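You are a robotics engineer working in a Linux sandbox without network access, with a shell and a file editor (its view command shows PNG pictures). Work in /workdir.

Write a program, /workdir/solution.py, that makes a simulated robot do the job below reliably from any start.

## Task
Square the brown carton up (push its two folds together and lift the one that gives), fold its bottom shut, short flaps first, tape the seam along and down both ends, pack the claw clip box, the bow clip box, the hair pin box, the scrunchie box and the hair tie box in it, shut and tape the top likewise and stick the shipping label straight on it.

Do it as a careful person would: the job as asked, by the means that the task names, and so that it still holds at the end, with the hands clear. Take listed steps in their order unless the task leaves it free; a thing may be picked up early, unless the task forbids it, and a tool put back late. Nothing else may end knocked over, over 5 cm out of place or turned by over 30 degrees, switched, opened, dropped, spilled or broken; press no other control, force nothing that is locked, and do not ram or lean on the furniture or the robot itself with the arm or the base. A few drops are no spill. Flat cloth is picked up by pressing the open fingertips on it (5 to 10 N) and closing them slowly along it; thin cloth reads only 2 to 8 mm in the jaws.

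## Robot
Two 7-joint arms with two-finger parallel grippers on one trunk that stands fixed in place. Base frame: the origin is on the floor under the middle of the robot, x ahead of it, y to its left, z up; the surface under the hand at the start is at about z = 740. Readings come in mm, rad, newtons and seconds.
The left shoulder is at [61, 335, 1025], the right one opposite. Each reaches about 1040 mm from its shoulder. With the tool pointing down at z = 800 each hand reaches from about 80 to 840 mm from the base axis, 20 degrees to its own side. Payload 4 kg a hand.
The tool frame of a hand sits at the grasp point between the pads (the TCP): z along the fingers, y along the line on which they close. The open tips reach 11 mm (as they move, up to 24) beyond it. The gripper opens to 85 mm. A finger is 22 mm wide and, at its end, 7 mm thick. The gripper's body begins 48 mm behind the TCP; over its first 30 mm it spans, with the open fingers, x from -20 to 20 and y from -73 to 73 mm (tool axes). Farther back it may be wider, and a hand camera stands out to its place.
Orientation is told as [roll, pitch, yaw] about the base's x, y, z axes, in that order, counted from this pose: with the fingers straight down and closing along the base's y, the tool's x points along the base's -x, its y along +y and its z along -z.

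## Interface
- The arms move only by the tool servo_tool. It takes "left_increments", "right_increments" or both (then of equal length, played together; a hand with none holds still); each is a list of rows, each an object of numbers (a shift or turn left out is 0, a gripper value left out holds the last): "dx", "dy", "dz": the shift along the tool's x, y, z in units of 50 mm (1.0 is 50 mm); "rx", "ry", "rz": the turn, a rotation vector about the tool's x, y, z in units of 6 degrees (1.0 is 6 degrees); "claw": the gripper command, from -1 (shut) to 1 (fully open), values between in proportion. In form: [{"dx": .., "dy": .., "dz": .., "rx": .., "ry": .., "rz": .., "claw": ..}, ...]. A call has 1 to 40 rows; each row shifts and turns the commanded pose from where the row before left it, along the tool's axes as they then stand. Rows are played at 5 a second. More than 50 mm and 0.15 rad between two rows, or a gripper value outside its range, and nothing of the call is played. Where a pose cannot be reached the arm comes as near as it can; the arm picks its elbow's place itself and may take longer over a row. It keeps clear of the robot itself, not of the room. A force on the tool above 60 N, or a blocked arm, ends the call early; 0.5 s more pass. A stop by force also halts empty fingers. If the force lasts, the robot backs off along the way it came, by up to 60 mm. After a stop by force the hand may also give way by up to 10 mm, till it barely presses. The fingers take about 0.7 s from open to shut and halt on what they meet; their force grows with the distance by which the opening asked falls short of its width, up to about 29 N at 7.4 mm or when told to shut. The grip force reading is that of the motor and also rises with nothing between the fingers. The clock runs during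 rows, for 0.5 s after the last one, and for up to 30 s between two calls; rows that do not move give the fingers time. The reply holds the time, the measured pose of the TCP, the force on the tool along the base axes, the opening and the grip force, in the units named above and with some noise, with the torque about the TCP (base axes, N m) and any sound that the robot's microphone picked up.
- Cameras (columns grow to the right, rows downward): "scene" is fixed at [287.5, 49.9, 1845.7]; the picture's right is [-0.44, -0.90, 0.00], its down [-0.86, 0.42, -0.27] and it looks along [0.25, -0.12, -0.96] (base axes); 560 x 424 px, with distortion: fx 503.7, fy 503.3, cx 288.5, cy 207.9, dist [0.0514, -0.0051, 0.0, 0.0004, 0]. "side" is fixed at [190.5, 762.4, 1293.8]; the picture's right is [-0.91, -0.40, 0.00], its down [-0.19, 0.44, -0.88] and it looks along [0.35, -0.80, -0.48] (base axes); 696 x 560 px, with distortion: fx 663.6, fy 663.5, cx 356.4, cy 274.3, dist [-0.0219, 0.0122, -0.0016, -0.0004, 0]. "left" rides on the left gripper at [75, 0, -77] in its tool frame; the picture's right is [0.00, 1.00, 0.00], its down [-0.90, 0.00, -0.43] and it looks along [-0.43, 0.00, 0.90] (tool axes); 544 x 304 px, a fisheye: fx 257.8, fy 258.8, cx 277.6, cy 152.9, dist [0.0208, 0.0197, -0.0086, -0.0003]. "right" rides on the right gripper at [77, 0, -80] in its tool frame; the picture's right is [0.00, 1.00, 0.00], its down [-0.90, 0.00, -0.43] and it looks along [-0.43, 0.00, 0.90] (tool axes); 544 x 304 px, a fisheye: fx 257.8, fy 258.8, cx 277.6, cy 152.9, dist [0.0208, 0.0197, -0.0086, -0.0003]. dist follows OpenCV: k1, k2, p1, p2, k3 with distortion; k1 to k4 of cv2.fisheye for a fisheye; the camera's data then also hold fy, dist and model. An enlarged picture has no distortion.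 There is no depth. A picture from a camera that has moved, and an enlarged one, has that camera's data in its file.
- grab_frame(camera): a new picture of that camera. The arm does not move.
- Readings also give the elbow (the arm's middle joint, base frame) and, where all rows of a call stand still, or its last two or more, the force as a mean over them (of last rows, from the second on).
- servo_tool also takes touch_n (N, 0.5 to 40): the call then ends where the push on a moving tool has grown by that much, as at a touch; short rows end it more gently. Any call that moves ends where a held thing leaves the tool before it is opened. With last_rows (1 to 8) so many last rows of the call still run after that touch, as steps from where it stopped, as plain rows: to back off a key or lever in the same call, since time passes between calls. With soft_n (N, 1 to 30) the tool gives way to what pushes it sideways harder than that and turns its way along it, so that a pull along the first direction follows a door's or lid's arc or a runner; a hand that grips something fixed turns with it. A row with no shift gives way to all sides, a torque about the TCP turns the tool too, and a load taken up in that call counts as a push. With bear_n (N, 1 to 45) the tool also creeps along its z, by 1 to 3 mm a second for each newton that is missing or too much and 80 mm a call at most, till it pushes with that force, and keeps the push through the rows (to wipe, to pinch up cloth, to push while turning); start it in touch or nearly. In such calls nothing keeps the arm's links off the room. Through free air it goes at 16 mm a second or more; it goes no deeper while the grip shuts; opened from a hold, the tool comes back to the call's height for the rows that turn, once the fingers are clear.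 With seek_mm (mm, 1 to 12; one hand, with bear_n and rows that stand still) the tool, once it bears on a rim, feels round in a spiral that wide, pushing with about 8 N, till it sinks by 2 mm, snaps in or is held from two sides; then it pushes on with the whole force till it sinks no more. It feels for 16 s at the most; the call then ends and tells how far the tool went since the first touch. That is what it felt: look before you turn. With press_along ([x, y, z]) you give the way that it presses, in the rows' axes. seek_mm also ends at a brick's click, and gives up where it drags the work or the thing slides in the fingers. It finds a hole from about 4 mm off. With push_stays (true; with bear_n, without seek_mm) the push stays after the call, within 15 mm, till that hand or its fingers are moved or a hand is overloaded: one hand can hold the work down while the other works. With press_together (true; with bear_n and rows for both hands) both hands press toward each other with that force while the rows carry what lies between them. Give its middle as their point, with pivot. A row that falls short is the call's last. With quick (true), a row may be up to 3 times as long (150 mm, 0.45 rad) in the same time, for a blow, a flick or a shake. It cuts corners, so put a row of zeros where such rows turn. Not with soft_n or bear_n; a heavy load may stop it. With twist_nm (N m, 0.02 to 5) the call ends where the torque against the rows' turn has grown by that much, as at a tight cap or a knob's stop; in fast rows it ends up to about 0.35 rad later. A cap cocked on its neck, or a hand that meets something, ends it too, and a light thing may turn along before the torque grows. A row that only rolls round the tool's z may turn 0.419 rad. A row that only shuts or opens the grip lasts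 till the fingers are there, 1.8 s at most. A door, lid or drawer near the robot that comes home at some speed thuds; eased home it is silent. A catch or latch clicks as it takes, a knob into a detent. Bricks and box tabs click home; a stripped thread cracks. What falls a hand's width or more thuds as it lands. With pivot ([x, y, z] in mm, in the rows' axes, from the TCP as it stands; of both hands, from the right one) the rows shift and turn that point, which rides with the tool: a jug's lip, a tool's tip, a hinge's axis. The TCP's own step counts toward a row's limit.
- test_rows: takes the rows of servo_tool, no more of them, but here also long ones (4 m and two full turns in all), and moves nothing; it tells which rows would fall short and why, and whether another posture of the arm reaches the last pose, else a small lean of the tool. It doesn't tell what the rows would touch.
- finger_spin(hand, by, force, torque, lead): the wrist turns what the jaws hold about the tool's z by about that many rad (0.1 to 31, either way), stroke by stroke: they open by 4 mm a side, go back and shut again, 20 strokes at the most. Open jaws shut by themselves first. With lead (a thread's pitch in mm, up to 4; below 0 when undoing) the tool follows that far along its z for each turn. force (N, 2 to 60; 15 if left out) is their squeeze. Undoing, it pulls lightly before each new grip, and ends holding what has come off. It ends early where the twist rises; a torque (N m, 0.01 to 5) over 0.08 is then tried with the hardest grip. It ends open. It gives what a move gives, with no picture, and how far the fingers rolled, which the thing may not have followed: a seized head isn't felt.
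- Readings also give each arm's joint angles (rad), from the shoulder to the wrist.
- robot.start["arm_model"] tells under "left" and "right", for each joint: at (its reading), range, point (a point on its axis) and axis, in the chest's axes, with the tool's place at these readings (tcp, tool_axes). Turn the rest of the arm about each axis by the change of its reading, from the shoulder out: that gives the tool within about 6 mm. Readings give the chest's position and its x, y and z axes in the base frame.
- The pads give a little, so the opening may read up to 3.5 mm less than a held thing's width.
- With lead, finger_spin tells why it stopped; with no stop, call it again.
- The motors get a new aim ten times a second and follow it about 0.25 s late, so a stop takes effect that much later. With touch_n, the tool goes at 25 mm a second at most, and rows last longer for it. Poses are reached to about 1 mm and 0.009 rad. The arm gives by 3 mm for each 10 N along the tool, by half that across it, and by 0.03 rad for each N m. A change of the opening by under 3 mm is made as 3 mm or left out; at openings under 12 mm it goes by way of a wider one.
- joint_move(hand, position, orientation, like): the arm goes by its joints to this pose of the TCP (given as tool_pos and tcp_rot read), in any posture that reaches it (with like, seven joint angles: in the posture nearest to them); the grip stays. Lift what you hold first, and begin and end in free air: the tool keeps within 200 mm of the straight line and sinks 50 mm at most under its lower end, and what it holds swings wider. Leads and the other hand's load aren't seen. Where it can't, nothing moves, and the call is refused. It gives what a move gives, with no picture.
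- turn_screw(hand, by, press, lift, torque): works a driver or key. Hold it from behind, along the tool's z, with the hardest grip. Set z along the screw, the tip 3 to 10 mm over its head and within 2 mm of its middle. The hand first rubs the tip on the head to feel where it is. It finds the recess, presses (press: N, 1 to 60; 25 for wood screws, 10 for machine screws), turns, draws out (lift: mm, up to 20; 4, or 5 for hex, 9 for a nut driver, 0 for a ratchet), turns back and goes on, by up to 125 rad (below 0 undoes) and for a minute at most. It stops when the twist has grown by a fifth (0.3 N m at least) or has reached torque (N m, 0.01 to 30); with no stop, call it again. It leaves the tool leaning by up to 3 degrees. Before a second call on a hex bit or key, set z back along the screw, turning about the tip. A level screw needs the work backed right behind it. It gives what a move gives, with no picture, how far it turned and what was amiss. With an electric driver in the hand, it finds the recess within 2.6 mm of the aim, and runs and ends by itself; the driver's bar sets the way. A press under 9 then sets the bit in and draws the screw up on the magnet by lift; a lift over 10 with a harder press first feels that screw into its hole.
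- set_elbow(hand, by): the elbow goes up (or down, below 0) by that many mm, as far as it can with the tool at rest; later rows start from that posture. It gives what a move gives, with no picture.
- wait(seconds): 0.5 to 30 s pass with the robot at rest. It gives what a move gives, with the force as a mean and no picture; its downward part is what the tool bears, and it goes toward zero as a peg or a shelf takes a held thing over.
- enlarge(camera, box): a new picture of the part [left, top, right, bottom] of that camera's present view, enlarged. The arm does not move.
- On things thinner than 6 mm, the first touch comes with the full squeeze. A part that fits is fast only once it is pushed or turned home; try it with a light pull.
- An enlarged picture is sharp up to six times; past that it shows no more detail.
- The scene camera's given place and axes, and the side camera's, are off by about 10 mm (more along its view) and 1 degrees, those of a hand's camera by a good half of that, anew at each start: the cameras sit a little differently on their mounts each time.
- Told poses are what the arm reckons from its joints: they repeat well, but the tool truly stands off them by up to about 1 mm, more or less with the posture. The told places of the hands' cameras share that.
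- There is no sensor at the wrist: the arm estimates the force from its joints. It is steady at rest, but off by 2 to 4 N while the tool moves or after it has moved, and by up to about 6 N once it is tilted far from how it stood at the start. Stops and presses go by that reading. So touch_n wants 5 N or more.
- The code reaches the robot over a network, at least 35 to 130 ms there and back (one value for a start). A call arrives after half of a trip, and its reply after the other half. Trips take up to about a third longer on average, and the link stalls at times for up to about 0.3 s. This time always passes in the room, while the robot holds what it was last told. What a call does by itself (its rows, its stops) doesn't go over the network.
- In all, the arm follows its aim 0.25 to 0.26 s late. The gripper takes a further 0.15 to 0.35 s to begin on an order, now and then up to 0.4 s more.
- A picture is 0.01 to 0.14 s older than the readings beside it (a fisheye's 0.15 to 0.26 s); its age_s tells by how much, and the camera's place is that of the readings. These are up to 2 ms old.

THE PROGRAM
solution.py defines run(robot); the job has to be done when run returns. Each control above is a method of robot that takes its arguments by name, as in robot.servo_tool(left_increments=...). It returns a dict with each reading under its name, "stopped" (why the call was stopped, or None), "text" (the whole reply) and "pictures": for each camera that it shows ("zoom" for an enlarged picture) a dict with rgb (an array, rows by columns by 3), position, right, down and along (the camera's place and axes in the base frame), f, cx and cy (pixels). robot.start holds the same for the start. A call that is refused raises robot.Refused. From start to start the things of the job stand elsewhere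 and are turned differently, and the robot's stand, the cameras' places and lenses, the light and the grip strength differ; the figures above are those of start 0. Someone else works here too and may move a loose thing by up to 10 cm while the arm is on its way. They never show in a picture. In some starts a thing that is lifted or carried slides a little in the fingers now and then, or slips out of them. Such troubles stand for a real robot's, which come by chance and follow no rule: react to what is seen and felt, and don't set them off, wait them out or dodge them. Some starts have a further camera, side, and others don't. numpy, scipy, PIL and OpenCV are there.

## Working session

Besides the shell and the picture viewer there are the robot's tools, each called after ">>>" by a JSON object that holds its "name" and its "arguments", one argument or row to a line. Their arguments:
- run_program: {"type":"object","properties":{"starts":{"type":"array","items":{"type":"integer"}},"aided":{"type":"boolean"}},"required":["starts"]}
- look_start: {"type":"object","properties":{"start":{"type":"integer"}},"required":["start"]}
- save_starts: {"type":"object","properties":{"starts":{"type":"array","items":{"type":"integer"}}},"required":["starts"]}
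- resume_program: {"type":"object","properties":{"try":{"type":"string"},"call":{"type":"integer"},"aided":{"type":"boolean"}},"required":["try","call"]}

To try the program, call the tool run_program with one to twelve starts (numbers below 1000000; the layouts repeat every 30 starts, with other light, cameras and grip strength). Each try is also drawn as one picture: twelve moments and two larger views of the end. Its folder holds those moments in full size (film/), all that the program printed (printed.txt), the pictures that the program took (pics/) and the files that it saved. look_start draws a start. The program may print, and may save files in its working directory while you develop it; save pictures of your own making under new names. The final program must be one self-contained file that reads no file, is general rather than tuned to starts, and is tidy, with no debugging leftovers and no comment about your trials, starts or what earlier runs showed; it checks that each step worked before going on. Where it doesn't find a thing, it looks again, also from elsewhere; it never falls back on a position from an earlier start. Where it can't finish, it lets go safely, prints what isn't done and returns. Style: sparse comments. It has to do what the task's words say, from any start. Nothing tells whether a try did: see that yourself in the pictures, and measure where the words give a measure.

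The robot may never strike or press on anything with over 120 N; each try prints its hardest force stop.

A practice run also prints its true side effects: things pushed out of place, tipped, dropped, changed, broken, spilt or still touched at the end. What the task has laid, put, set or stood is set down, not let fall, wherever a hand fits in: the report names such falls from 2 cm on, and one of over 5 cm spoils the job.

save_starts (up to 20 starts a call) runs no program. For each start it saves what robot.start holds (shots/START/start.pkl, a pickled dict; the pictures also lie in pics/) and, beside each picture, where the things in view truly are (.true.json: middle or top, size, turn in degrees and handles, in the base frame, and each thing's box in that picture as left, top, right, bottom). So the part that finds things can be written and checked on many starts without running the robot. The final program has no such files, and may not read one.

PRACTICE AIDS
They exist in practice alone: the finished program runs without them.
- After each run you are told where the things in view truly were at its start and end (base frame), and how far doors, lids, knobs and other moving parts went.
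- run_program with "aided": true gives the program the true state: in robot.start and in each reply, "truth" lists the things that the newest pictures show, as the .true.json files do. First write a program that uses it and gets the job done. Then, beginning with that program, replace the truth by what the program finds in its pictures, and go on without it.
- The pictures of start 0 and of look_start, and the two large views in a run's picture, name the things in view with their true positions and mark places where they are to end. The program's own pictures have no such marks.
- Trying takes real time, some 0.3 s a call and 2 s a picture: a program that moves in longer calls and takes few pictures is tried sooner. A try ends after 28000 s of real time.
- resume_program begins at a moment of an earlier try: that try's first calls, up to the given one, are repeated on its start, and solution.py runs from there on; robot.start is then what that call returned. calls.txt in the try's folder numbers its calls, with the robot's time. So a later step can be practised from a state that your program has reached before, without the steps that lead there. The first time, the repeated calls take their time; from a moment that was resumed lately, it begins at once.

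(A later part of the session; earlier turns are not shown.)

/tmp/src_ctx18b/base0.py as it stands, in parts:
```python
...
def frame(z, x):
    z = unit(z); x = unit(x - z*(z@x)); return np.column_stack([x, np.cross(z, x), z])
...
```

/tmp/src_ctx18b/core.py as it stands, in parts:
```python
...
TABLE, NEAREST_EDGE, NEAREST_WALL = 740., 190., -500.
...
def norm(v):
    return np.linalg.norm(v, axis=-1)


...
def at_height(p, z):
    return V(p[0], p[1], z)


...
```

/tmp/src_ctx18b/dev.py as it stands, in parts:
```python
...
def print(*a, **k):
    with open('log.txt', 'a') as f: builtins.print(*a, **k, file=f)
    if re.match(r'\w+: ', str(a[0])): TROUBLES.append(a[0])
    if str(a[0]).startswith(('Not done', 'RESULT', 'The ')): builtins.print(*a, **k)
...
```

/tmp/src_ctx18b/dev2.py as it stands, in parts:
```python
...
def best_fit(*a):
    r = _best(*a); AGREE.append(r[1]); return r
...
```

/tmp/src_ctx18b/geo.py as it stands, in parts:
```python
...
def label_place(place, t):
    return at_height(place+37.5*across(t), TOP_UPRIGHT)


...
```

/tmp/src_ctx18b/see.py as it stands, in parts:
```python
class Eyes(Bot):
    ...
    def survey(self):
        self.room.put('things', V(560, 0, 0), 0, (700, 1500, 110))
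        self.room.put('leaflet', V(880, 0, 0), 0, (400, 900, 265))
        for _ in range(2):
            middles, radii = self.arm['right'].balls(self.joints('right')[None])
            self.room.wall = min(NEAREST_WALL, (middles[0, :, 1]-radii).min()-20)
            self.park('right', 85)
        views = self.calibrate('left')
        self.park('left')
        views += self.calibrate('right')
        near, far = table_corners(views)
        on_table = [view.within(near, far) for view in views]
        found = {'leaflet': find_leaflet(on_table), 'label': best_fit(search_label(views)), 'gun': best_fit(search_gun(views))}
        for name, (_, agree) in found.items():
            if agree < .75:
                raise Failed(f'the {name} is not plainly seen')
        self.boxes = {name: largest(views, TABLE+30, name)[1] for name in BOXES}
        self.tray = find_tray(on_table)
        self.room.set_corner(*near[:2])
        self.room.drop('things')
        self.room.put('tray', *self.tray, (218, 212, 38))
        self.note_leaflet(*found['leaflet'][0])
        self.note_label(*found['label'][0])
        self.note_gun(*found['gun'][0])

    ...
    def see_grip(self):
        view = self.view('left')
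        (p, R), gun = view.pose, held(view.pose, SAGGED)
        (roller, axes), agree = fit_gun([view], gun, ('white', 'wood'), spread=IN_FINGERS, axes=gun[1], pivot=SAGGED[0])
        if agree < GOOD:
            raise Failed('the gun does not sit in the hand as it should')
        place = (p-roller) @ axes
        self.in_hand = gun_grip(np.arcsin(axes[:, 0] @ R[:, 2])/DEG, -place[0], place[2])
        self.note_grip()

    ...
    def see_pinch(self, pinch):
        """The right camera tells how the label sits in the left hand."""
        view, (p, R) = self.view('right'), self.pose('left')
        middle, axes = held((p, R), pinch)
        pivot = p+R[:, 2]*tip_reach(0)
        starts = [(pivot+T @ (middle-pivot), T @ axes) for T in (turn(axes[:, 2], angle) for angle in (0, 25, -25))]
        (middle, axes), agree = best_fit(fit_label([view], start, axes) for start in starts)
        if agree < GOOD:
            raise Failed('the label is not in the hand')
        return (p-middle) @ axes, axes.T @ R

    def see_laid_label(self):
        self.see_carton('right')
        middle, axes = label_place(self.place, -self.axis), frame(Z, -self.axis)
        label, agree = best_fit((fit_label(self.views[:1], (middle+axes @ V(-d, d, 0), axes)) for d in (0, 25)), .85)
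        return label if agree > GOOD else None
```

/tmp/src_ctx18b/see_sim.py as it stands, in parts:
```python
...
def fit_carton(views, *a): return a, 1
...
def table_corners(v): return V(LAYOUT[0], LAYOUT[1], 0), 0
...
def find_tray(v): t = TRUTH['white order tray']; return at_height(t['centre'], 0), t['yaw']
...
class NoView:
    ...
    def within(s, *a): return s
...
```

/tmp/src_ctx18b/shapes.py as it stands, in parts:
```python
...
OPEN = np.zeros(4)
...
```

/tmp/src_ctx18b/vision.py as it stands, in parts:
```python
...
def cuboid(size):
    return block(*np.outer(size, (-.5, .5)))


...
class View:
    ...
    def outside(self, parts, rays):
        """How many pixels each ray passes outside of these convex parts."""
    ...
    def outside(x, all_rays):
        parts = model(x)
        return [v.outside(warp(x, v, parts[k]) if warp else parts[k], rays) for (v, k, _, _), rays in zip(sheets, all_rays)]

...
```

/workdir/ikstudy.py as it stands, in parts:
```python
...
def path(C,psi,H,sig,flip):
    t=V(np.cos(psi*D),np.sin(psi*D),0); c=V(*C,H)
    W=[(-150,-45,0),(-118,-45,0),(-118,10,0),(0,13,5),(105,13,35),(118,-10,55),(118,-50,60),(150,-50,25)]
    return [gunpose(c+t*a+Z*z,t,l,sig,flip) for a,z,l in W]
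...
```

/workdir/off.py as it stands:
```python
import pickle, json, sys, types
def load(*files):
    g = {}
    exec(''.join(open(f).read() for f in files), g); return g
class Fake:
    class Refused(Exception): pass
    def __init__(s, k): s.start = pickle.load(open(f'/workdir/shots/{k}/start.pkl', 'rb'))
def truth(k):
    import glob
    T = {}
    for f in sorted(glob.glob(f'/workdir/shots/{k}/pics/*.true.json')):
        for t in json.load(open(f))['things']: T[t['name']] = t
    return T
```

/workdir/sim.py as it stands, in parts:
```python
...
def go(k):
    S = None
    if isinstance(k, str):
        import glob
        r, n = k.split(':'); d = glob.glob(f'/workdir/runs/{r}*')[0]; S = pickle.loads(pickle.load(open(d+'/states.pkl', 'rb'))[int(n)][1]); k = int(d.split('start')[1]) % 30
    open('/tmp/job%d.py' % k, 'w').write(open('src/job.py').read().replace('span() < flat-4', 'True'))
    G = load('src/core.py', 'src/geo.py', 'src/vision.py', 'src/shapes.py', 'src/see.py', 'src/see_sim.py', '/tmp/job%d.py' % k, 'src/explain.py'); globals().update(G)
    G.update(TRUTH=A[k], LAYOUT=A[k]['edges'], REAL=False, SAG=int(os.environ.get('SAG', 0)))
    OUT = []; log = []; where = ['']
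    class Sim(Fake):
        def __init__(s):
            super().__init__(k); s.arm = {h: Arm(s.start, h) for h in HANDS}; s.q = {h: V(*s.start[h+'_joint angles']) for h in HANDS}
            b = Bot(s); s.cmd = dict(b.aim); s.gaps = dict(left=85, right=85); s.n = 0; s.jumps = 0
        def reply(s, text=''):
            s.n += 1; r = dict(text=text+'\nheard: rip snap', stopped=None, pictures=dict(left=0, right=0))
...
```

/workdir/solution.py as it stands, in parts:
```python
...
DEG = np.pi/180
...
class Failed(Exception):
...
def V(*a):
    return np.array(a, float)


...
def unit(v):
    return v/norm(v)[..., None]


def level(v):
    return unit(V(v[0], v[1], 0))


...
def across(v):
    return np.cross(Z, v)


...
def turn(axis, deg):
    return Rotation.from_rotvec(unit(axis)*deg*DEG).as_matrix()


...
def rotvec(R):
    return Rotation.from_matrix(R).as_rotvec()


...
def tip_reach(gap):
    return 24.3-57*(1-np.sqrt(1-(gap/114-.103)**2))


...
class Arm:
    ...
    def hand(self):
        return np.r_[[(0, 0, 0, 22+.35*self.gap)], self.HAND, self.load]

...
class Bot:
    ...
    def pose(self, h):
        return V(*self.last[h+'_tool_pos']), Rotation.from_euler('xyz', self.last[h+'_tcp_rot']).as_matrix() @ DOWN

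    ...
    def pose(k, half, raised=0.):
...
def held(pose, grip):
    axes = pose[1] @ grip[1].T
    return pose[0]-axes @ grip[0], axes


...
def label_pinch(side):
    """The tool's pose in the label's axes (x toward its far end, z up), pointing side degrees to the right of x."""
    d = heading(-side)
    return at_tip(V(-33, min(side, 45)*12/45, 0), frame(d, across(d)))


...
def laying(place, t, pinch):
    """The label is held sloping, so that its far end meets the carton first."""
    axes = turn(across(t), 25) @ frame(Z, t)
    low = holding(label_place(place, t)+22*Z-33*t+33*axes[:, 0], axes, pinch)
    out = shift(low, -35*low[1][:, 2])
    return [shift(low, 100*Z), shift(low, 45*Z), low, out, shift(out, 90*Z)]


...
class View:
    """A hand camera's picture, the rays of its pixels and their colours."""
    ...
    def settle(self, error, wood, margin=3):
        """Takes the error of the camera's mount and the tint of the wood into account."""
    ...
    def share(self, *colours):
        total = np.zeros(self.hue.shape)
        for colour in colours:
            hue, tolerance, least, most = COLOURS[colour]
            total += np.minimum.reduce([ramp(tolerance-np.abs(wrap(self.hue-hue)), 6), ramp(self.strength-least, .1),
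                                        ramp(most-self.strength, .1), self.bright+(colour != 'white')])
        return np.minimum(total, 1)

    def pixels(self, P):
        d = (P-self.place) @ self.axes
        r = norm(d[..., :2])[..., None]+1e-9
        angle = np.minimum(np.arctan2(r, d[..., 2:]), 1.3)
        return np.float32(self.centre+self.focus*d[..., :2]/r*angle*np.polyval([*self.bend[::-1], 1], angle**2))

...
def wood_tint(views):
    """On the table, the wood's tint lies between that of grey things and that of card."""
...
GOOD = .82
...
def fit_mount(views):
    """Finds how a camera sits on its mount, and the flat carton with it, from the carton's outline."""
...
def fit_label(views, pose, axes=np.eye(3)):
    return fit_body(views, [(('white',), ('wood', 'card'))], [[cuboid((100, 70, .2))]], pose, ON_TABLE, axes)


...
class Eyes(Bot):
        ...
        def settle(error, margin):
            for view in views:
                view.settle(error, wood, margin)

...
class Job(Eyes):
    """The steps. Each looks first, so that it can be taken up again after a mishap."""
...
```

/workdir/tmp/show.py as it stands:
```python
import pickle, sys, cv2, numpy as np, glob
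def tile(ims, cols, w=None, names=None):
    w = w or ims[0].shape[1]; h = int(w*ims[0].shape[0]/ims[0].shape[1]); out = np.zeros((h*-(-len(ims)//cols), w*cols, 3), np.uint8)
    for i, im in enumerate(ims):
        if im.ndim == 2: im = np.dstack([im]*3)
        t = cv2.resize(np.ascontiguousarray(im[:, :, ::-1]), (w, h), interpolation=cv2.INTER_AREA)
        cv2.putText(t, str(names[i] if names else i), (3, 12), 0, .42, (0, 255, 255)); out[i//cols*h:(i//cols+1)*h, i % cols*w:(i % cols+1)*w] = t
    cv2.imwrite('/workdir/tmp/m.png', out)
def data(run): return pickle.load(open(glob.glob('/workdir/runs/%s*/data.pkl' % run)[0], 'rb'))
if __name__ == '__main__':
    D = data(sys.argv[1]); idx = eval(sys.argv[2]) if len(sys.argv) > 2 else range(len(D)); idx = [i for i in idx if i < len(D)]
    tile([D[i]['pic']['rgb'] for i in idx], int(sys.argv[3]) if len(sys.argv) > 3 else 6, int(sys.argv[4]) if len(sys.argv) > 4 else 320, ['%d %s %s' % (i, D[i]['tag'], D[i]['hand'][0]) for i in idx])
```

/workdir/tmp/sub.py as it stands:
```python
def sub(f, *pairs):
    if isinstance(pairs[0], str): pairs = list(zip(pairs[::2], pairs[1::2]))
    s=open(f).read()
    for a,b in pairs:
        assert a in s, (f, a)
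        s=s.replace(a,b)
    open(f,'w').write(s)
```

```bash
cd /workdir && cat > tmp/pin.py <<'E'
import os; os.environ['OMP_NUM_THREADS']='1'
import sys, glob; sys.path[:0]=['/workdir','/workdir/tmp']
from off import *
G=load('/workdir/solution.py'); globals().update(G)
from show import tile
def files(d): return sorted((f for f in glob.glob(d+'/pics/*.json') if 'true' not in f and ('left' in f or 'right' in f) and '/000_' not in f), key=lambda f:int(f.split('/')[-1].split('_')[0]))
CAM=np.column_stack([V(0,1,0),unit(V(-.9,0,-.43)),unit(V(-.43,0,.9))])
def view(f,gap):
    j=json.load(open(f)); pic={k:(np.array(v) if isinstance(v,list) else v) for k,v in j.items()}; pic['rgb']=cv2.imread(f[:-4]+'png')[:,:,::-1]
    R=np.column_stack([pic[k] for k in ('right','down','along')])@CAM.T
    return View(pic,(pic['position']-R@V(77,0,-80),R),gap)
def prep(d):
    F=files(d); r=[f for f in F if 'right' in f]
    vs=[view(f,85) for f in r[:6]]; wood=wood_tint(vs[:3])
    for v in vs: v.settle(np.zeros(6),wood,25)
    x,agree=fit_mount(vs)
    J=[json.load(open(f)) for f in F]
    k=[i for i,j in enumerate(J) if 'right' in F[i] and abs(j['position'][2]-1068)<6 and abs(j['along'][2]+.9)<.02 and 'left' in F[i-1] and abs(J[i-1]['along'][2])<.1]
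    return (F[k[0]],k[0],x[3:],wood) if k else None
if __name__=='__main__':
    d='runs/114_start543'; f,k,err,wood=prep(d); print(f,k,err,wood,[l for l in open(d+'/calls.txt') if 'grab' in l][k])
    v=view(f,34); v.settle(err,wood); p,R=v.pose; t=level(R[:,0]); place=p-70*t-37.5*across(t)
    pinch=label_pinch(50); pose=laying(place,t,pinch)[1]; m,A=held(pose,pinch)
    ims=[v.rgb]
    for a in (0,25,-25):
        piv=pose[0]+pose[1][:,2]*tip_reach(0); T=turn(A[:,2],a)
        (mm,AA),ag=fit_label([v],(piv+T@(m-piv),T@A),A); print(a,ag,(mm-m)@A,rotvec(A.T@AA)/DEG)
    for c in (('white',),('wood','card'),('grey',)): ims.append(np.uint8(np.dstack([v.share(*c)*255,v.share(*c)*255,v.clear*120])))
    px=v.pixels(m+A@V(25,-25,0)).astype(int); print(px,v.hue[px[1],px[0]],v.strength[px[1],px[0]],v.bright[px[1],px[0]])
    tile(ims,2,640,['rgb','white','wood card','grey'])
E
python3 tmp/pin.py
```

```text
runs/114_start543/pics/879_right.json 116 [-1.55869672  0.13769515 11.10150597 -0.1995771   0.76746481  0.31628006] (0.2593195+0.050288577j) 815 1652.2 s grab_frame

0 0.8096372065011879 [-2.93076133e+00  2.98565991e+00  1.11753929e-04] [-2.76820341e-05  1.46604177e-04  1.58975378e+00]
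25 0.6881343075428469 [-5.60792791e+00 -3.53495090e+00  9.47384553e-05] [-2.14154421e-05  1.18568955e-04  1.12309927e+01]
-25 0.8080722853225608 [-2.92247443e+00  3.00113028e+00  1.11987549e-04] [-2.71800969e-05  1.44281058e-04  1.55401051e+00]
[305 190] 20.48582 0.0278251 1.0
```

View /workdir/tmp/m.png

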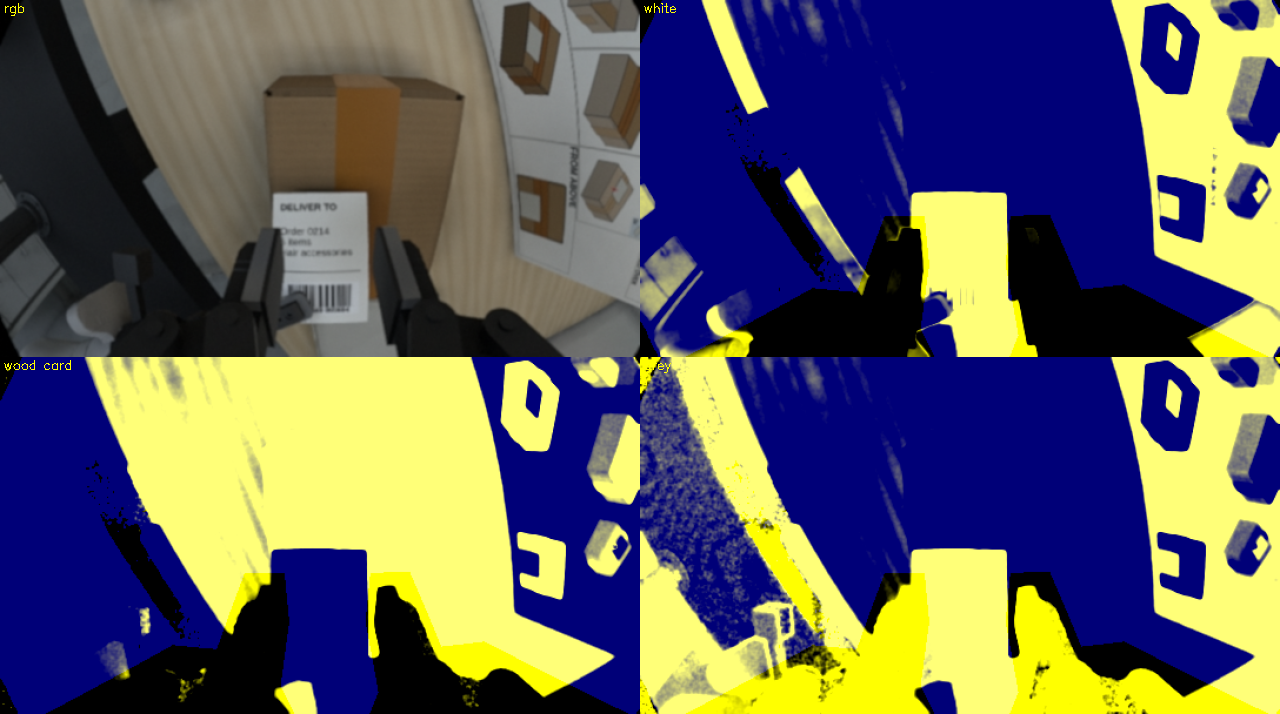

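```bash
cd /workdir && cat > tmp/pin2.py <<'E'
from pin import *
def one(d):
    try:
        r=prep(d)
        if not r: return d[-12:]+' none'
        f,k,err,wood=r; F=files(d)
        vs=[view(g,85) for g in [g for g in F if 'right' in g][:6]]
        for v in vs: v.settle(err,wood)
        near,far=table_corners(vs); tray=find_tray([v.within(near,far) for v in vs])
        v=view(f,34); v.settle(err,wood); p,R=v.pose; t=level(R[:,0]); place=p-70*t-37.5*across(t)
        pinch=label_pinch(50); pose=laying(place,t,pinch)[1]; m,A=held(pose,pinch); piv=pose[0]+pose[1][:,2]*tip_reach(0)
        part=at_height(tray[0],TABLE+7)+cuboid((225,225,14))@turn(Z,tray[1]).T
        s=d[-12:]; clear=v.clear.copy(); out=v.outside([part],v.rays)>3
        box=v.outside([at_height(place,TABLE+47)+cuboid((213,153,94))@frame(Z,t).T],v.rays)<-3
        for mask in (True,out,out|box):
            v.clear=clear&mask
            (mm,AA),ag=best_fit(fit_label([v],(piv+T@(m-piv),T@A),A) for T in (turn(A[:,2],a) for a in (0,25,-25)))
            s+=' | %.2f %5.1f %5.1f %5.1f'%(ag,*((mm-m)@A)[:2],rotvec(A.T@AA)[2]/DEG)
        return s
    except Exception as e: return d[-12:]+' '+repr(e)
from multiprocessing import Pool
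with Pool(2) as P:
    for s in P.imap(one,sorted(x for a in ('100','109','114') for x in glob.glob('runs/%s_*'%a))): print(s)
E
PYTHONPATH=tmp python3 tmp/pin2.py
```

```text
Traceback (most recent call last):
  File "/workdir/tmp/pin2.py", line 1, in <module>
    from pin import *
  File "/workdir/tmp/pin.py", line 4, in <module>
    G=load('/workdir/solution.py'); globals().update(G)
  File "/workdir/off.py", line 4, in load
    exec(''.join(open(f).read() for f in files), g); return g
    ~~~~^^^^^^^^^^^^^^^^^^^^^^^^^^^^^^^^^^^^^^^^^^^
  File "<string>", line 9, in <module>
ModuleNotFoundError: No module named 'cv2'
```

```bash
cd /workdir && time python3 tmp/pin2.py
```

```text
100_start417 | 0.97  -0.4  -4.5  -0.5 | 0.97  -0.4  -4.6  -0.6 | 0.97  -0.4  -4.6  -0.6
100_start419 | 0.97  -1.4  -2.7   0.2 | 0.97  -1.4  -2.7   0.2 | 0.97  -1.4  -2.7   0.2
100_start420 | 0.97  -1.9  -0.9  -0.5 | 0.97  -1.9  -0.9  -0.5 | 0.97  -1.9  -0.9  -0.5
100_start432 | 0.96  -0.3   3.0  -2.2 | 0.96  -0.3   3.0  -2.2 | 0.96  -0.3   3.0  -2.2
100_start433 | 0.97  -1.0   0.8  -1.9 | 0.97  -1.0   0.8  -1.9 | 0.97  -1.0   0.8  -1.9
100_start435 | 0.97   1.1  -2.6  -1.1 | 0.97   1.1  -2.6  -1.1 | 0.97   1.1  -2.6  -1.1
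100_start436 | 0.96  -0.6   0.2  -1.5 | 0.96  -0.6   0.2  -1.5 | 0.96  -0.6   0.2  -1.5
100_start437 | 0.97   1.8  -2.6  -0.7 | 0.97   1.8  -2.6  -0.7 | 0.97   1.8  -2.6  -0.7
100_start440 | 0.96   0.1  -1.4   0.1 | 0.96   0.1  -1.4   0.1 | 0.96   0.1  -1.4   0.1
100_start442 | 0.95   0.6  -0.8  -2.2 | 0.95   0.6  -0.8  -2.2 | 0.95   0.6  -0.8  -2.2
100_start443 | 0.97  -0.9  -2.9  -1.0 | 0.97  -0.9  -2.9  -1.0 | 0.97  -0.9  -2.9  -1.0
100_start446 | 0.97  -0.1  -1.6  -1.3 | 0.97  -0.1  -1.6  -1.3 | 0.97  -0.1  -1.6  -1.3
109_start481 | 0.97   0.6   0.9  -1.5 | 0.97   0.6   0.9  -1.5 | 0.97   0.6   0.9  -1.5
109_start482 | 0.97   0.7   1.3  -1.6 | 0.97   0.7   1.3  -1.6 | 0.97   0.7   1.3  -1.6
109_start489 | 0.97   1.4   0.9  -1.2 | 0.97   1.4   0.9  -1.2 | 0.97   1.4   0.9  -1.2
109_start490 | 0.97   1.9   1.7  -1.5 | 0.97   1.9   1.7  -1.5 | 0.97   1.9   1.7  -1.5
109_start493 | 0.96   0.2  -2.1  -1.2 | 0.96   0.2  -2.1  -1.2 | 0.96   0.2  -2.1  -1.2
109_start495 | 0.97  -1.0   0.8  -0.9 | 0.97  -1.0   0.8  -0.9 | 0.97  -1.0   0.8  -0.9
109_start498 | 0.94  -0.7  -1.4  -1.7 | 0.94  -0.7  -1.4  -1.7 | 0.94  -0.7  -1.4  -1.7
109_start501 none
109_start502 | 0.96   2.1  -1.0  -1.6 | 0.96   2.1  -1.0  -1.6 | 0.96   2.1  -1.0  -1.6
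109_start504 | 0.97   0.6  -1.6  -0.4 | 0.97   0.6  -1.6  -0.4 | 0.97   0.6  -1.6  -0.4
109_start505 | 0.96   3.7  -3.0  -0.2 | 0.96   3.7  -3.0  -0.2 | 0.96   3.7  -3.0  -0.2
109_start508 | 0.97   3.5  -2.1  -1.2 | 0.97   3.5  -2.1  -1.2 | 0.97   3.5  -2.1  -1.2
114_start540 | 0.97   0.0  -2.3  -2.1 | 0.97   0.0  -2.3  -2.1 | 0.97   0.0  -2.3  -2.1
114_start543 | 0.81  -2.9   3.0   1.6 | 0.96  -1.9   3.7   0.5 | 0.96  -1.9   3.7   0.5
114_start544 | 0.97   2.0  -1.1  -1.4 | 0.97   2.0  -1.1  -1.4 | 0.97   2.0  -1.1  -1.4
114_start546 | 0.97  -1.2  -1.2  -1.0 | 0.97  -1.2  -1.2  -1.0 | 0.97  -1.2  -1.2  -1.0
114_start547 | 0.97  -0.4  -1.6  -0.6 | 0.97  -0.4  -1.6  -0.6 | 0.97  -0.4  -1.6  -0.6
114_start551 | 0.97  -0.3  -1.4  -0.7 | 0.97  -0.3  -1.4  -0.7 | 0.97  -0.3  -1.4  -0.7
114_start552 | 0.97   0.3  -2.4  -1.4 | 0.97   0.3  -2.4  -1.4 | 0.97   0.3  -2.4  -1.4
114_start554 | 0.97  -0.6  -1.6  -1.6 | 0.97  -0.6  -1.6  -1.6 | 0.97  -0.6  -1.6  -1.6
114_start557 | 0.98   2.0  -0.6  -0.9 | 0.98   2.0  -0.6  -0.9 | 0.98   2.0  -0.6  -0.9
114_start559 | 0.92   0.0  -2.4  -3.7 | 0.92   0.0  -2.4  -3.7 | 0.92   0.0  -2.4  -3.7
114_start561 | 0.97  -0.1   1.5  -0.9 | 0.97  -0.0   1.4  -0.8 | 0.97  -0.0   1.4  -0.8
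114_start566 | 0.97   0.2  -1.3  -1.3 | 0.97   0.2  -1.3  -1.3 | 0.97   0.2  -1.3  -1.3
real	0m55.165s
user	1m39.095s
sys	0m7.105s
```

```bash
cd /workdir && cat > tmp/e.py <<'E'
from sub import sub
sub('src/see.py', '''        """The right camera tells how the label sits in the left hand."""
        view, (p, R) = self.view('right'), self.pose('left')
''', '''        """The right camera tells how the label sits in the left hand; the tray, which is white too, is left out."""
        view, (p, R) = self.view('right'), self.pose('left')
        tray = at_height(self.tray[0], TABLE+7)+cuboid((225, 225, 14)) @ turn(Z, self.tray[1]).T
        view.clear &= view.outside([tray], view.rays) > 3
''')
sub('src/see.py', '''        if agree < GOOD:
            raise Failed('the label is not in the hand')''', '''        if agree < .75:
            raise Failed('the label is not in the hand')''')
E
python3 tmp/e.py && python3 build.py final && awk 'length>130' solution.py | wc -l && cp solution.py /tmp/final_f.py && cat > tmp/pin3.py <<'E'
from pin import *
d='runs/114_start543'; f,k,err,wood=prep(d); F=files(d)
vs=[view(g,85) for g in [g for g in F if 'right' in g][:6]]
for v in vs: v.settle(err,wood)
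near,far=table_corners(vs)
J=Job(Fake(3)); J.tray=find_tray([v.within(near,far) for v in vs])
for erase in (0,1):
    v=view(f,34); p,R=v.pose; t=level(R[:,0]); place=p-70*t-37.5*across(t)
    if erase:
        j=json.load(open(f)); pic={k:(np.array(x) if isinstance(x,list) else x) for k,x in j.items()}; rgb=v.rgb.copy(); rgb[158:256,226:316]=rgb[120,255]; pic['rgb']=rgb; v=View(pic,v.pose,34)
    v.settle(err,wood); pinch=label_pinch(50)
    J.view=lambda h:v; J.pose=lambda h:laying(place,t,pinch)[1]
    b=best_fit
    def bf(*a): r=b(*a); print('agree',round(r[1],2)); return r
    G['best_fit']=bf
    try: print(erase,(J.see_pinch(pinch)[0]-pinch[0]).round(1))
    except Failed as e: print(erase,e)
E
python3 tmp/pin3.py
```

```text
0
agree 0.96
0 [ 2.1 -3.2 -0. ]
agree 0.91
1 [24.3 54.4 -0. ]
```

```bash
cd /workdir && cat > tmp/pin2.py <<'E'
from pin import *
def one(d):
    r=prep(d)
    if not r: return d[-3:]+' none'
    f,k,err,wood=r; F=files(d)
    vs=[view(g,85) for g in [g for g in F if 'right' in g][:6]]
    for v in vs: v.settle(err,wood)
    near,far=table_corners(vs); tray=find_tray([v.within(near,far) for v in vs]); s=d[-3:]
    part=at_height(tray[0],TABLE+7)+cuboid((225,225,14))@turn(Z,tray[1]).T
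    for erase in (0,1):
        v=view(f,34); v.settle(err,wood); p,R=v.pose; t=level(R[:,0]); place=p-70*t-37.5*across(t)
        if erase:
            j=json.load(open(f)); pic={k:(np.array(x) if isinstance(x,list) else x) for k,x in j.items()}; rgb=v.rgb.copy()
            rgb[v.outside([mm+cuboid((100,70,.2))@AA.T],v.rays)<5]=rgb[120,255]; pic['rgb']=rgb; v=View(pic,v.pose,34); v.settle(err,wood)
        pinch=label_pinch(50); pose=laying(place,t,pinch)[1]; m,A=held(pose,pinch); piv=pose[0]+pose[1][:,2]*tip_reach(0)
        v.clear&=v.outside([part],v.rays)>3
        (mm,AA),ag=best_fit(fit_label([v],(piv+T@(m-piv),T@A),A) for T in (turn(A[:,2],a) for a in (0,25,-25)))
        n=v.share('white')[v.clear&(v.outside([mm+cuboid((100,70,.2))@AA.T],v.rays)<0)].sum()
        s+=' %.2f/%d/%d'%(ag,n,norm(mm-m))
    return s
from multiprocessing import Pool
with Pool(2) as P:
    print('; '.join(P.imap(one,sorted(x for a in ('100','109','114') for x in glob.glob('runs/%s_*'%a)))))
E
python3 tmp/pin2.py
```

```text
417 0.97/7608/4 0.94/0/93; 419 0.97/7623/3 0.86/913/78; 420 0.97/6499/2 0.94/1144/71; 432 0.96/6418/2 0.94/0/91; 433 0.97/6762/1 0.92/0/101; 435 0.97/5898/2 0.94/0/88; 436 0.96/6217/0 0.91/0/101; 437 0.97/5396/3 0.90/33/97; 440 0.96/7176/1 0.86/2097/89; 442 0.95/5886/0 0.94/0/86; 443 0.97/6080/3 0.94/0/112; 446 0.97/5697/1 0.94/0/95; 481 0.97/6512/1 0.94/0/91; 482 0.97/6368/1 0.96/0/86; 489 0.97/6262/1 0.94/167/107; 490 0.97/7239/2 0.87/47/101; 493 0.96/5743/2 0.94/0/86; 495 0.97/6197/1 0.94/0/111; 498 0.94/5765/1 0.94/0/88; 501 none; 502 0.96/7498/2 0.92/349/97; 504 0.97/6666/1 0.90/0/99; 505 0.96/6668/4 0.94/0/92; 508 0.97/5474/4 0.93/0/85; 540 0.97/6516/2 0.86/46/98; 543 0.96/6321/4 0.91/0/87; 544 0.97/6718/2 0.92/0/92; 546 0.97/6081/1 0.94/0/97; 547 0.97/6686/1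 0.91/0/100; 551 0.97/7189/1 0.89/0/103; 552 0.97/6682/2 0.94/0/88; 554 0.97/6098/1 0.93/0/86; 557 0.98/7018/2 0.92/115/93; 559 0.92/6807/2 0.94/0/94; 561 0.97/5632/1 0.94/0/95; 566 0.97/6427/1 0.82/2292/101
```

```bash
cd /workdir && cat > tmp/e.py <<'E'
from sub import sub
sub('src/see.py', '''        middle, axes = held((p, R), pinch)
        pivot = p+R[:, 2]*tip_reach(0)
        starts = [(pivot+T @ (middle-pivot), T @ axes)''', '''        expected, axes = held((p, R), pinch)
        pivot = p+R[:, 2]*tip_reach(0)
        starts = [(pivot+T @ (expected-pivot), T @ axes)''')
sub('src/see.py', '''        if agree < .75:
            raise Failed('the label is not in the hand')''', '''        if agree < .75 or norm(middle-expected) > 55:
            raise Failed('the label is not in the hand')''')
E
python3 tmp/e.py && python3 build.py final && cat > tmp/pin4.py <<'E'
from pin import *
def one(d):
    r=prep(d)
    if not r or d.endswith('543'): return d[-3:]+' none'
    f,k,err,wood=r; f=files(d)[-1]; s=d[-3:]
    v=view(f,85); v.settle(err,wood)
    place=at_height(v.place,TABLE); t=level(v.axes[:,0]); t=t*np.sign(t[1]); 
    (place,axis,*_),ag=best_fit(fit_carton([v],place,a,270,90,OPEN+90) for a in (-t,across(t)*-np.sign(across(t)[1])))
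    m,A=label_place(place,-axis),frame(Z,-axis)
    for erase in (0,1):
        if erase:
            j=json.load(open(f)); pic={k:(np.array(x) if isinstance(x,list) else x) for k,x in j.items()}; rgb=v.rgb.copy()
            px=v.pixels(m-85*A[:,1]).astype(int)
            rgb[v.outside([mm+cuboid((100,70,.2))@AA.T],v.rays)<4]=rgb[px[1],px[0]]; pic['rgb']=rgb; v=View(pic,v.pose,85); v.settle(err,wood)
        (mm,AA),ag=best_fit((fit_label([v],(m+A@V(-e,e,0),A)) for e in (0,25)),.85)
        s+=' %.2f/%d'%(ag,norm(mm-m))
    return s
from multiprocessing import Pool
with Pool(2) as P:
    print('; '.join(P.imap(one,sorted(x for a in ('100','109','114') for x in glob.glob('runs/%s_*'%a)))))
E
python3 tmp/pin4.py; python3 tmp/pin3.py
```

```text
417 0.98/6 0.64/2; 419 0.98/2 0.64/1; 420 0.98/3 0.63/3; 432 0.97/6 0.91/137; 433 0.98/4 0.65/43; 435 0.97/4 0.64/2; 436 0.97/5 0.64/42; 437 0.97/3 0.65/43; 440 0.98/4 0.81/137; 442 0.97/5 0.64/40; 443 0.97/3 0.64/43; 446 0.97/5 0.80/143; 481 0.97/5 0.65/44; 482 0.98/7 0.64/41; 489 0.97/6 0.64/45; 490 0.98/7 0.64/4; 493 0.97/6 0.63/3; 495 0.97/7 0.64/45; 498 0.97/5 0.64/2; 501 none; 502 0.98/6 0.65/44; 504 0.97/5 0.64/43; 505 0.97/7 0.92/128; 508 0.97/4 0.64/4; 540 0.97/4 0.81/125; 543 none; 544 0.97/5 0.83/133; 546 0.97/2 0.63/45; 547 0.97/4 0.65/3; 551 0.98/4 0.64/142; 552 0.98/5 0.92/146; 554 0.97/3 0.64/43; 557 0.98/6 0.64/6; 559 0.97/5 0.63/3; 561 0.97/5 0.64/5; 566 0.97/5 0.62/6
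agree 0.96
0 [ 2.1 -3.2 -0. ]
agree 0.91
1 the label is not in the hand
```

```bash
cd /workdir && cat > tmp/e.py <<'E'
from sub import sub
sub('src/see.py', '''        return label if agree > GOOD else None''', '''        return label if agree > GOOD and norm(label[0]-middle) < 90 else None''')
E
python3 tmp/e.py && python3 build.py final && awk 'length>130' solution.py | wc -l && cp solution.py /tmp/final_f.py && rm -rf /tmp/src_ctx18c && cp -r src /tmp/src_ctx18c && diff /tmp/final_e.py solution.py
```

```text
0
1321c1321
<         """The right camera tells how the label sits in the left hand."""
---
>         """The right camera tells how the label sits in the left hand; the tray, which is white too, is left out."""
1323c1323,1325
<         middle, axes = held((p, R), pinch)
---
>         tray = at_height(self.tray[0], TABLE+7)+cuboid((225, 225, 14)) @ turn(Z, self.tray[1]).T
>         view.clear &= view.outside([tray], view.rays) > 3
>         expected, axes = held((p, R), pinch)
1325c1327
<         starts = [(pivot+T @ (middle-pivot), T @ axes) for T in (turn(axes[:, 2], angle) for angle in (0, 25, -25))]
---
>         starts = [(pivot+T @ (expected-pivot), T @ axes) for T in (turn(axes[:, 2], angle) for angle in (0, 25, -25))]
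1327c1329
<         if agree < GOOD:
---
>         if agree < .75 or norm(middle-expected) > 55:
1335c1337
<         return label if agree > GOOD else None
---
>         return label if agree > GOOD and norm(label[0]-middle) < 90 else None
```

>>> {"name": "run_program", "arguments": {
  "starts": [573,575,578,586,590,593,597,599,601,603,613,622]
}}

```text
start 573: the program ran to its end; ended at 1637 s after 831 calls; force stops 0; side effects: none; picture: runs/115_start573/film.png
truly, at the start (base frame, mm): brown carton middle [474.0, -54.0, 742.0], turned -96.0 degrees; claw clip box middle [339.0, -457.0, 761.0], turned 77.0 degrees; brown carton inside top [435.0, -50.0, 818.0], turned -96.0 degrees; bow clip box middle [367.0, -363.0, 757.0], turned 72.0 degrees; hair pin box middle [404.0, -479.0, 754.0], turned 73.0 degrees; scrunchie box middle [469.0, -384.0, 761.0], turned 79.0 degrees; hair tie box middle [466.0, -494.0, 758.0], turned 76.0 degrees; shipping label middle [509.0, 334.0, 815.0], turned -81.0 degrees; brown carton left bottom flap middle [398.0, -16.0, 748.0], turned to 0.0 degrees (shut 90.0, open 0.0); brown carton front bottom flap middle [391.0, -46.0, 742.0], turned to 0.0 degrees (shut 90.0, open 0.0); brown carton left wall middle [477.0, -24.0, 748.0], turned to 2.0 degrees (shut 90.0, open 0.0); white order tray middle [416.0, -428.0, 747.0], turned 75.0 degrees; brown carton back bottom flap middle [376.0, -195.0, 751.0], turned to 0.0 degrees (shut 90.0, open 0.0); brown carton left top flap middle [557.0, -32.0, 748.0], turned to 0.0 degrees (shut 90.0, open 0.0); brown carton back wall middle [460.0, -203.0, 751.0], turned to 178.0 degrees (shut 90.0, open 0.0); brown carton front top flap middle [558.0,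 -62.0, 742.0], turned to 0.0 degrees (shut 90.0, open 0.0)
truly, at the end (base frame, mm): brown carton middle [536.0, -134.0, 788.0], turned -111.0 degrees; claw clip box middle [489.0, -120.0, 761.0], turned 160.0 degrees; brown carton inside top [464.0, -107.0, 748.0], turned -111.0 degrees; bow clip box middle [491.0, -120.0, 790.0], turned 159.0 degrees; hair pin box middle [427.0, -97.0, 757.0], turned -111.0 degrees; scrunchie box middle [420.0, -95.0, 784.0], turned -20.0 degrees; hair tie box middle [465.0, -110.0, 817.0], turned 159.0 degrees; shipping label middle [427.0, -100.0, 835.0], turned -19.0 degrees; label feeder middle [543.0, 339.0, 793.0], turned -81.0 degrees; brown carton right top flap middle [439.0, -172.0, 827.0], turned to 93.1 degrees (shut 90.0, open 0.0); white order tray middle [416.0, -428.0, 747.0], turned 75.0 degrees; brown carton right wall middle [426.0, -208.0, 787.0], turned to 88.8 degrees (shut 90.0, open 0.0); blue tape gun middle [479.0, 185.0, 769.0], turned 1.0 degrees; brown carton front top flap middle [500.0, -120.0, 833.0], turned to 90.2 degrees (shut 90.0, open 0.0); brown carton back top flap middle [427.0, -96.0, 833.0], turned to 90.2 degrees (shut 90.0, open 0.0); brown carton right bottom flap middle [439.0, -172.0, 746.0], turned to 89.7 degrees (shut 90.0, open 0.0)
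truly, parts that move: brown carton left bottom flap turns from 90 (shut) to 0 (open) degrees: 0 at the start, 0 to 143.2 on the way, 89.7 at the end; brown carton front bottom flap turns from 90 (shut) to 0 (open) degrees: 0 at the start, 0 to 90.3 on the way, 89.9 at the end; brown carton left wall turns from 90 (shut) to 0 (open) degrees: 2 at the start, 2 to 90.6 on the way, 88.8 at the end; brown carton back bottom flap turns from 90 (shut) to 0 (open) degrees: 0 at the start, 0 to 90.3 on the way, 89.9 at the end; brown carton left top flap turns from 90 (shut) to 0 (open) degrees: 0 at the start, 0 to 148.9 on the way, 90.2 at the end; brown carton back wall turns from 90 (shut) to 0 (open) degrees: 178 at the start, 47.6 to 178 on the way, 91.2 at the end; brown carton front top flap turns from 90 (shut) to 0 (open) degrees: 0 at the start, -60.8 to 90.3 on the way, 90.2 at the end; brown carton right bottom flap turns from 90 (shut) to 0 (open) degrees: -0 at the start, -0 to 159.6 on the way, 89.7 at the end

start 575: the program ran to its end; ended at 1616 s after 806 calls; force stops 0; side effects: none; picture: runs/115_start575/film.png
truly, at the start (base frame, mm): brown carton middle [537.0, 28.0, 742.0], turned -95.0 degrees; claw clip box middle [455.0, -306.0, 761.0], turned 1.0 degrees; brown carton inside top [497.0, 31.0, 818.0], turned -95.0 degrees; bow clip box middle [553.0, -309.0, 757.0], turned -4.0 degrees; hair pin box middle [450.0, -374.0, 754.0], turned -3.0 degrees; scrunchie box middle [558.0, -413.0, 761.0], turned 3.0 degrees; hair tie box middle [451.0, -438.0, 758.0], turned 0.0 degrees; shipping label middle [524.0, 439.0, 815.0], turned -74.0 degrees; brown carton left wall middle [539.0, 58.0, 748.0], turned to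 2.0 degrees (shut 90.0, open 0.0); brown carton left bottom flap middle [460.0, 65.0, 748.0], turned to 0.0 degrees (shut 90.0, open 0.0); brown carton left top flap middle [619.0, 51.0, 748.0], turned to 0.0 degrees (shut 90.0, open 0.0); brown carton front bottom flap middle [453.0, 35.0, 742.0], turned to 0.0 degrees (shut 90.0, open 0.0); blue tape gun middle [533.0, 298.0, 769.0], turned 0.0 degrees; brown carton front top flap middle [620.0, 20.0, 742.0], turned to 0.0 degrees (shut 90.0, open 0.0); white order tray middle [502.0, -373.0, 747.0], turned -1.0 degrees; brown carton right bottom flap middle [442.0, -145.0, 744.0], turned to -0.0 degrees (shut 90.0, open 0.0)
truly, at the end (base frame, mm): brown carton middle [556.0, -88.0, 788.0], turned -137.0 degrees; claw clip box middle [521.0, -57.0, 761.0], turned 133.0 degrees; brown carton inside top [504.0, -32.0, 748.0], turned -137.0 degrees; bow clip box middle [521.0, -58.0, 790.0], turned 133.0 degrees; hair pin box middle [474.0, -6.0, 757.0], turned -137.0 degrees; scrunchie box middle [473.0, -1.0, 784.0], turned 43.0 degrees; hair tie box middle [502.0, -37.0, 817.0], turned 133.0 degrees; shipping label middle [471.0, -13.0, 835.0], turned -46.0 degrees; blue tape gun middle [528.0, 295.0, 769.0], turned 1.0 degrees; white order tray middle [502.0, -373.0, 747.0], turned -1.0 degrees; label feeder middle [557.0, 449.0, 793.0], turned -74.0 degrees; brown carton right top flap middle [450.0, -80.0, 829.0], turned to 91.0 degrees (shut 90.0, open 0.0); brown carton right wall middle [423.0, -107.0, 787.0], turned to 87.5 degrees (shut 90.0, open 0.0); brown carton front top flap middle [530.0, -60.0, 833.0], turned to 90.0 degrees (shut 90.0, open 0.0); brown carton back top flap middle [473.0,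 -8.0, 833.0], turned to 90.1 degrees (shut 90.0, open 0.0); brown carton left top flap middle [553.0, 12.0, 827.0], turned to 92.7 degrees (shut 90.0, open 0.0)
truly, parts that move: brown carton left wall turns from 90 (shut) to 0 (open) degrees: 2 at the start, 2 to 90.4 on the way, 87.5 at the end; brown carton left bottom flap turns from 90 (shut) to 0 (open) degrees: 0 at the start, 0 to 150.9 on the way, 89.7 at the end; brown carton left top flap turns from 90 (shut) to 0 (open) degrees: 0 at the start, 0 to 153 on the way, 92.7 at the end; brown carton front bottom flap turns from 90 (shut) to 0 (open) degrees: 0 at the start, 0 to 90.3 on the way, 90 at the end; brown carton front top flap turns from 90 (shut) to 0 (open) degrees: 0 at the start, -54.9 to 90.1 on the way, 90 at the end; brown carton right bottom flap turns from 90 (shut) to 0 (open) degrees: -0 at the start, -0 to 153.7 on the way, 89.7 at the end; brown carton back wall turns from 90 (shut) to 0 (open) degrees: 178 at the start, 48.1 to 178 on the way, 92.5 at the end; brown carton back top flap turns from 90 (shut) to 0 (open) degrees: 0 at the start, -58.2 to 90.2 on the way, 90.1 at the end

start 578: the program ran to its end; ended at 1708 s after 827 calls; force stops 0; side effects: none; picture: runs/115_start578/film.png
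truly, at the start (base frame, mm): claw clip box middle [478.0, -246.0, 761.0], turned -33.0 degrees; brown carton inside top [508.0, 113.0, 818.0], turned -104.0 degrees; bow clip box middle [557.0, -304.0, 757.0], turned -38.0 degrees; hair pin box middle [436.0, -300.0, 754.0], turned -37.0 degrees; scrunchie box middle [503.0, -392.0, 761.0], turned -31.0 degrees; hair tie box middle [401.0, -353.0, 758.0], turned -34.0 degrees; shipping label middle [541.0, 439.0, 815.0], turned -91.0 degrees; brown carton left bottom flap middle [476.0, 152.0, 748.0], turned to 0.0 degrees (shut 90.0, open 0.0); brown carton left wall middle [554.0, 132.0, 748.0], turned to 2.0 degrees (shut 90.0, open 0.0); brown carton front bottom flap middle [465.0, 123.0, 742.0], turned to 0.0 degrees (shut 90.0, open 0.0); blue tape gun middle [474.0, 300.0, 769.0], turned -1.0 degrees; white order tray middle [479.0, -328.0, 747.0], turned -35.0 degrees; brown carton left top flap middle [631.0, 113.0, 748.0], turned to 0.0 degrees (shut 90.0, open 0.0); brown carton front top flap middle [628.0, 82.0, 742.0], turned to 0.0 degrees (shut 90.0, open 0.0); brown carton right wall middle [502.0, -72.0, 744.0], turned to 2.0 degrees (shut 90.0, open 0.0); brown carton right top flap middle [580.0, -91.0, 744.0], turned to -0.0 degrees (shut 90.0, open 0.0)
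truly, at the end (base frame, mm): brown carton middle [543.0, -51.0, 788.0], turned -140.0 degrees; claw clip box middle [508.0, -15.0, 761.0], turned 131.0 degrees; brown carton inside top [493.0, 7.0, 748.0], turned -140.0 degrees; bow clip box middle [509.0, -16.0, 790.0], turned 130.0 degrees; hair pin box middle [463.0, 34.0, 757.0], turned -139.0 degrees; scrunchie box middle [461.0, 38.0, 784.0], turned -50.0 degrees; hair tie box middle [493.0, 3.0, 817.0], turned 130.0 degrees; shipping label middle [463.0, 30.0, 835.0], turned -49.0 degrees; blue tape gun middle [469.0, 296.0, 769.0], turned -1.0 degrees; white order tray middle [479.0, -330.0, 747.0], turned -35.0 degrees; label feeder middle [575.0, 438.0, 793.0], turned -91.0 degrees; brown carton back top flap middle [464.0, 34.0, 833.0], turned to 90.2 degrees (shut 90.0, open 0.0); brown carton left top flap middle [544.0, 49.0, 829.0], turned to 91.1 degrees (shut 90.0, open 0.0); brown carton back wall middle [439.0, 63.0, 787.0], turned to 92.0 degrees (shut 90.0, open 0.0); brown carton left wall middle [572.0, 75.0, 787.0], turned to 88.0 degrees (shut 90.0, open 0.0); brown carton right top flap middle [438.0, -38.0, 828.0], turned to 92.4 degrees (shut 90.0, open 0.0)
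truly, parts that move: brown carton left bottom flap turns from 90 (shut) to 0 (open) degrees: 0 at the start, 0 to 144.4 on the way, 89.7 at the end; brown carton left wall turns from 90 (shut) to 0 (open) degrees: 2 at the start, 2 to 90.7 on the way, 88 at the end; brown carton front bottom flap turns from 90 (shut) to 0 (open) degrees: 0 at the start, 0 to 90.3 on the way, 89.9 at the end; brown carton left top flap turns from 90 (shut) to 0 (open) degrees: 0 at the start, 0 to 150.4 on the way, 91.1 at the end; brown carton front top flap turns from 90 (shut) to 0 (open) degrees: 0 at the start, -49.7 to 90.4 on the way, 90.2 at the end; brown carton right wall turns from 90 (shut) to 0 (open) degrees: 2 at the start, 2 to 132 on the way, 88 at the end; brown carton right top flap turns from 90 (shut) to 0 (open) degrees: -0 at the start, -0 to 152.4 on the way, 92.4 at the end; brown carton back bottom flap turns from 90 (shut) to 0 (open) degrees: 0 at the start, 0 to 90.3 on the way, 89.9 at the end

start 586: the program ran to its end; ended at 1701 s after 840 calls; force stops 0; side effects: none; picture: runs/115_start586/film.png
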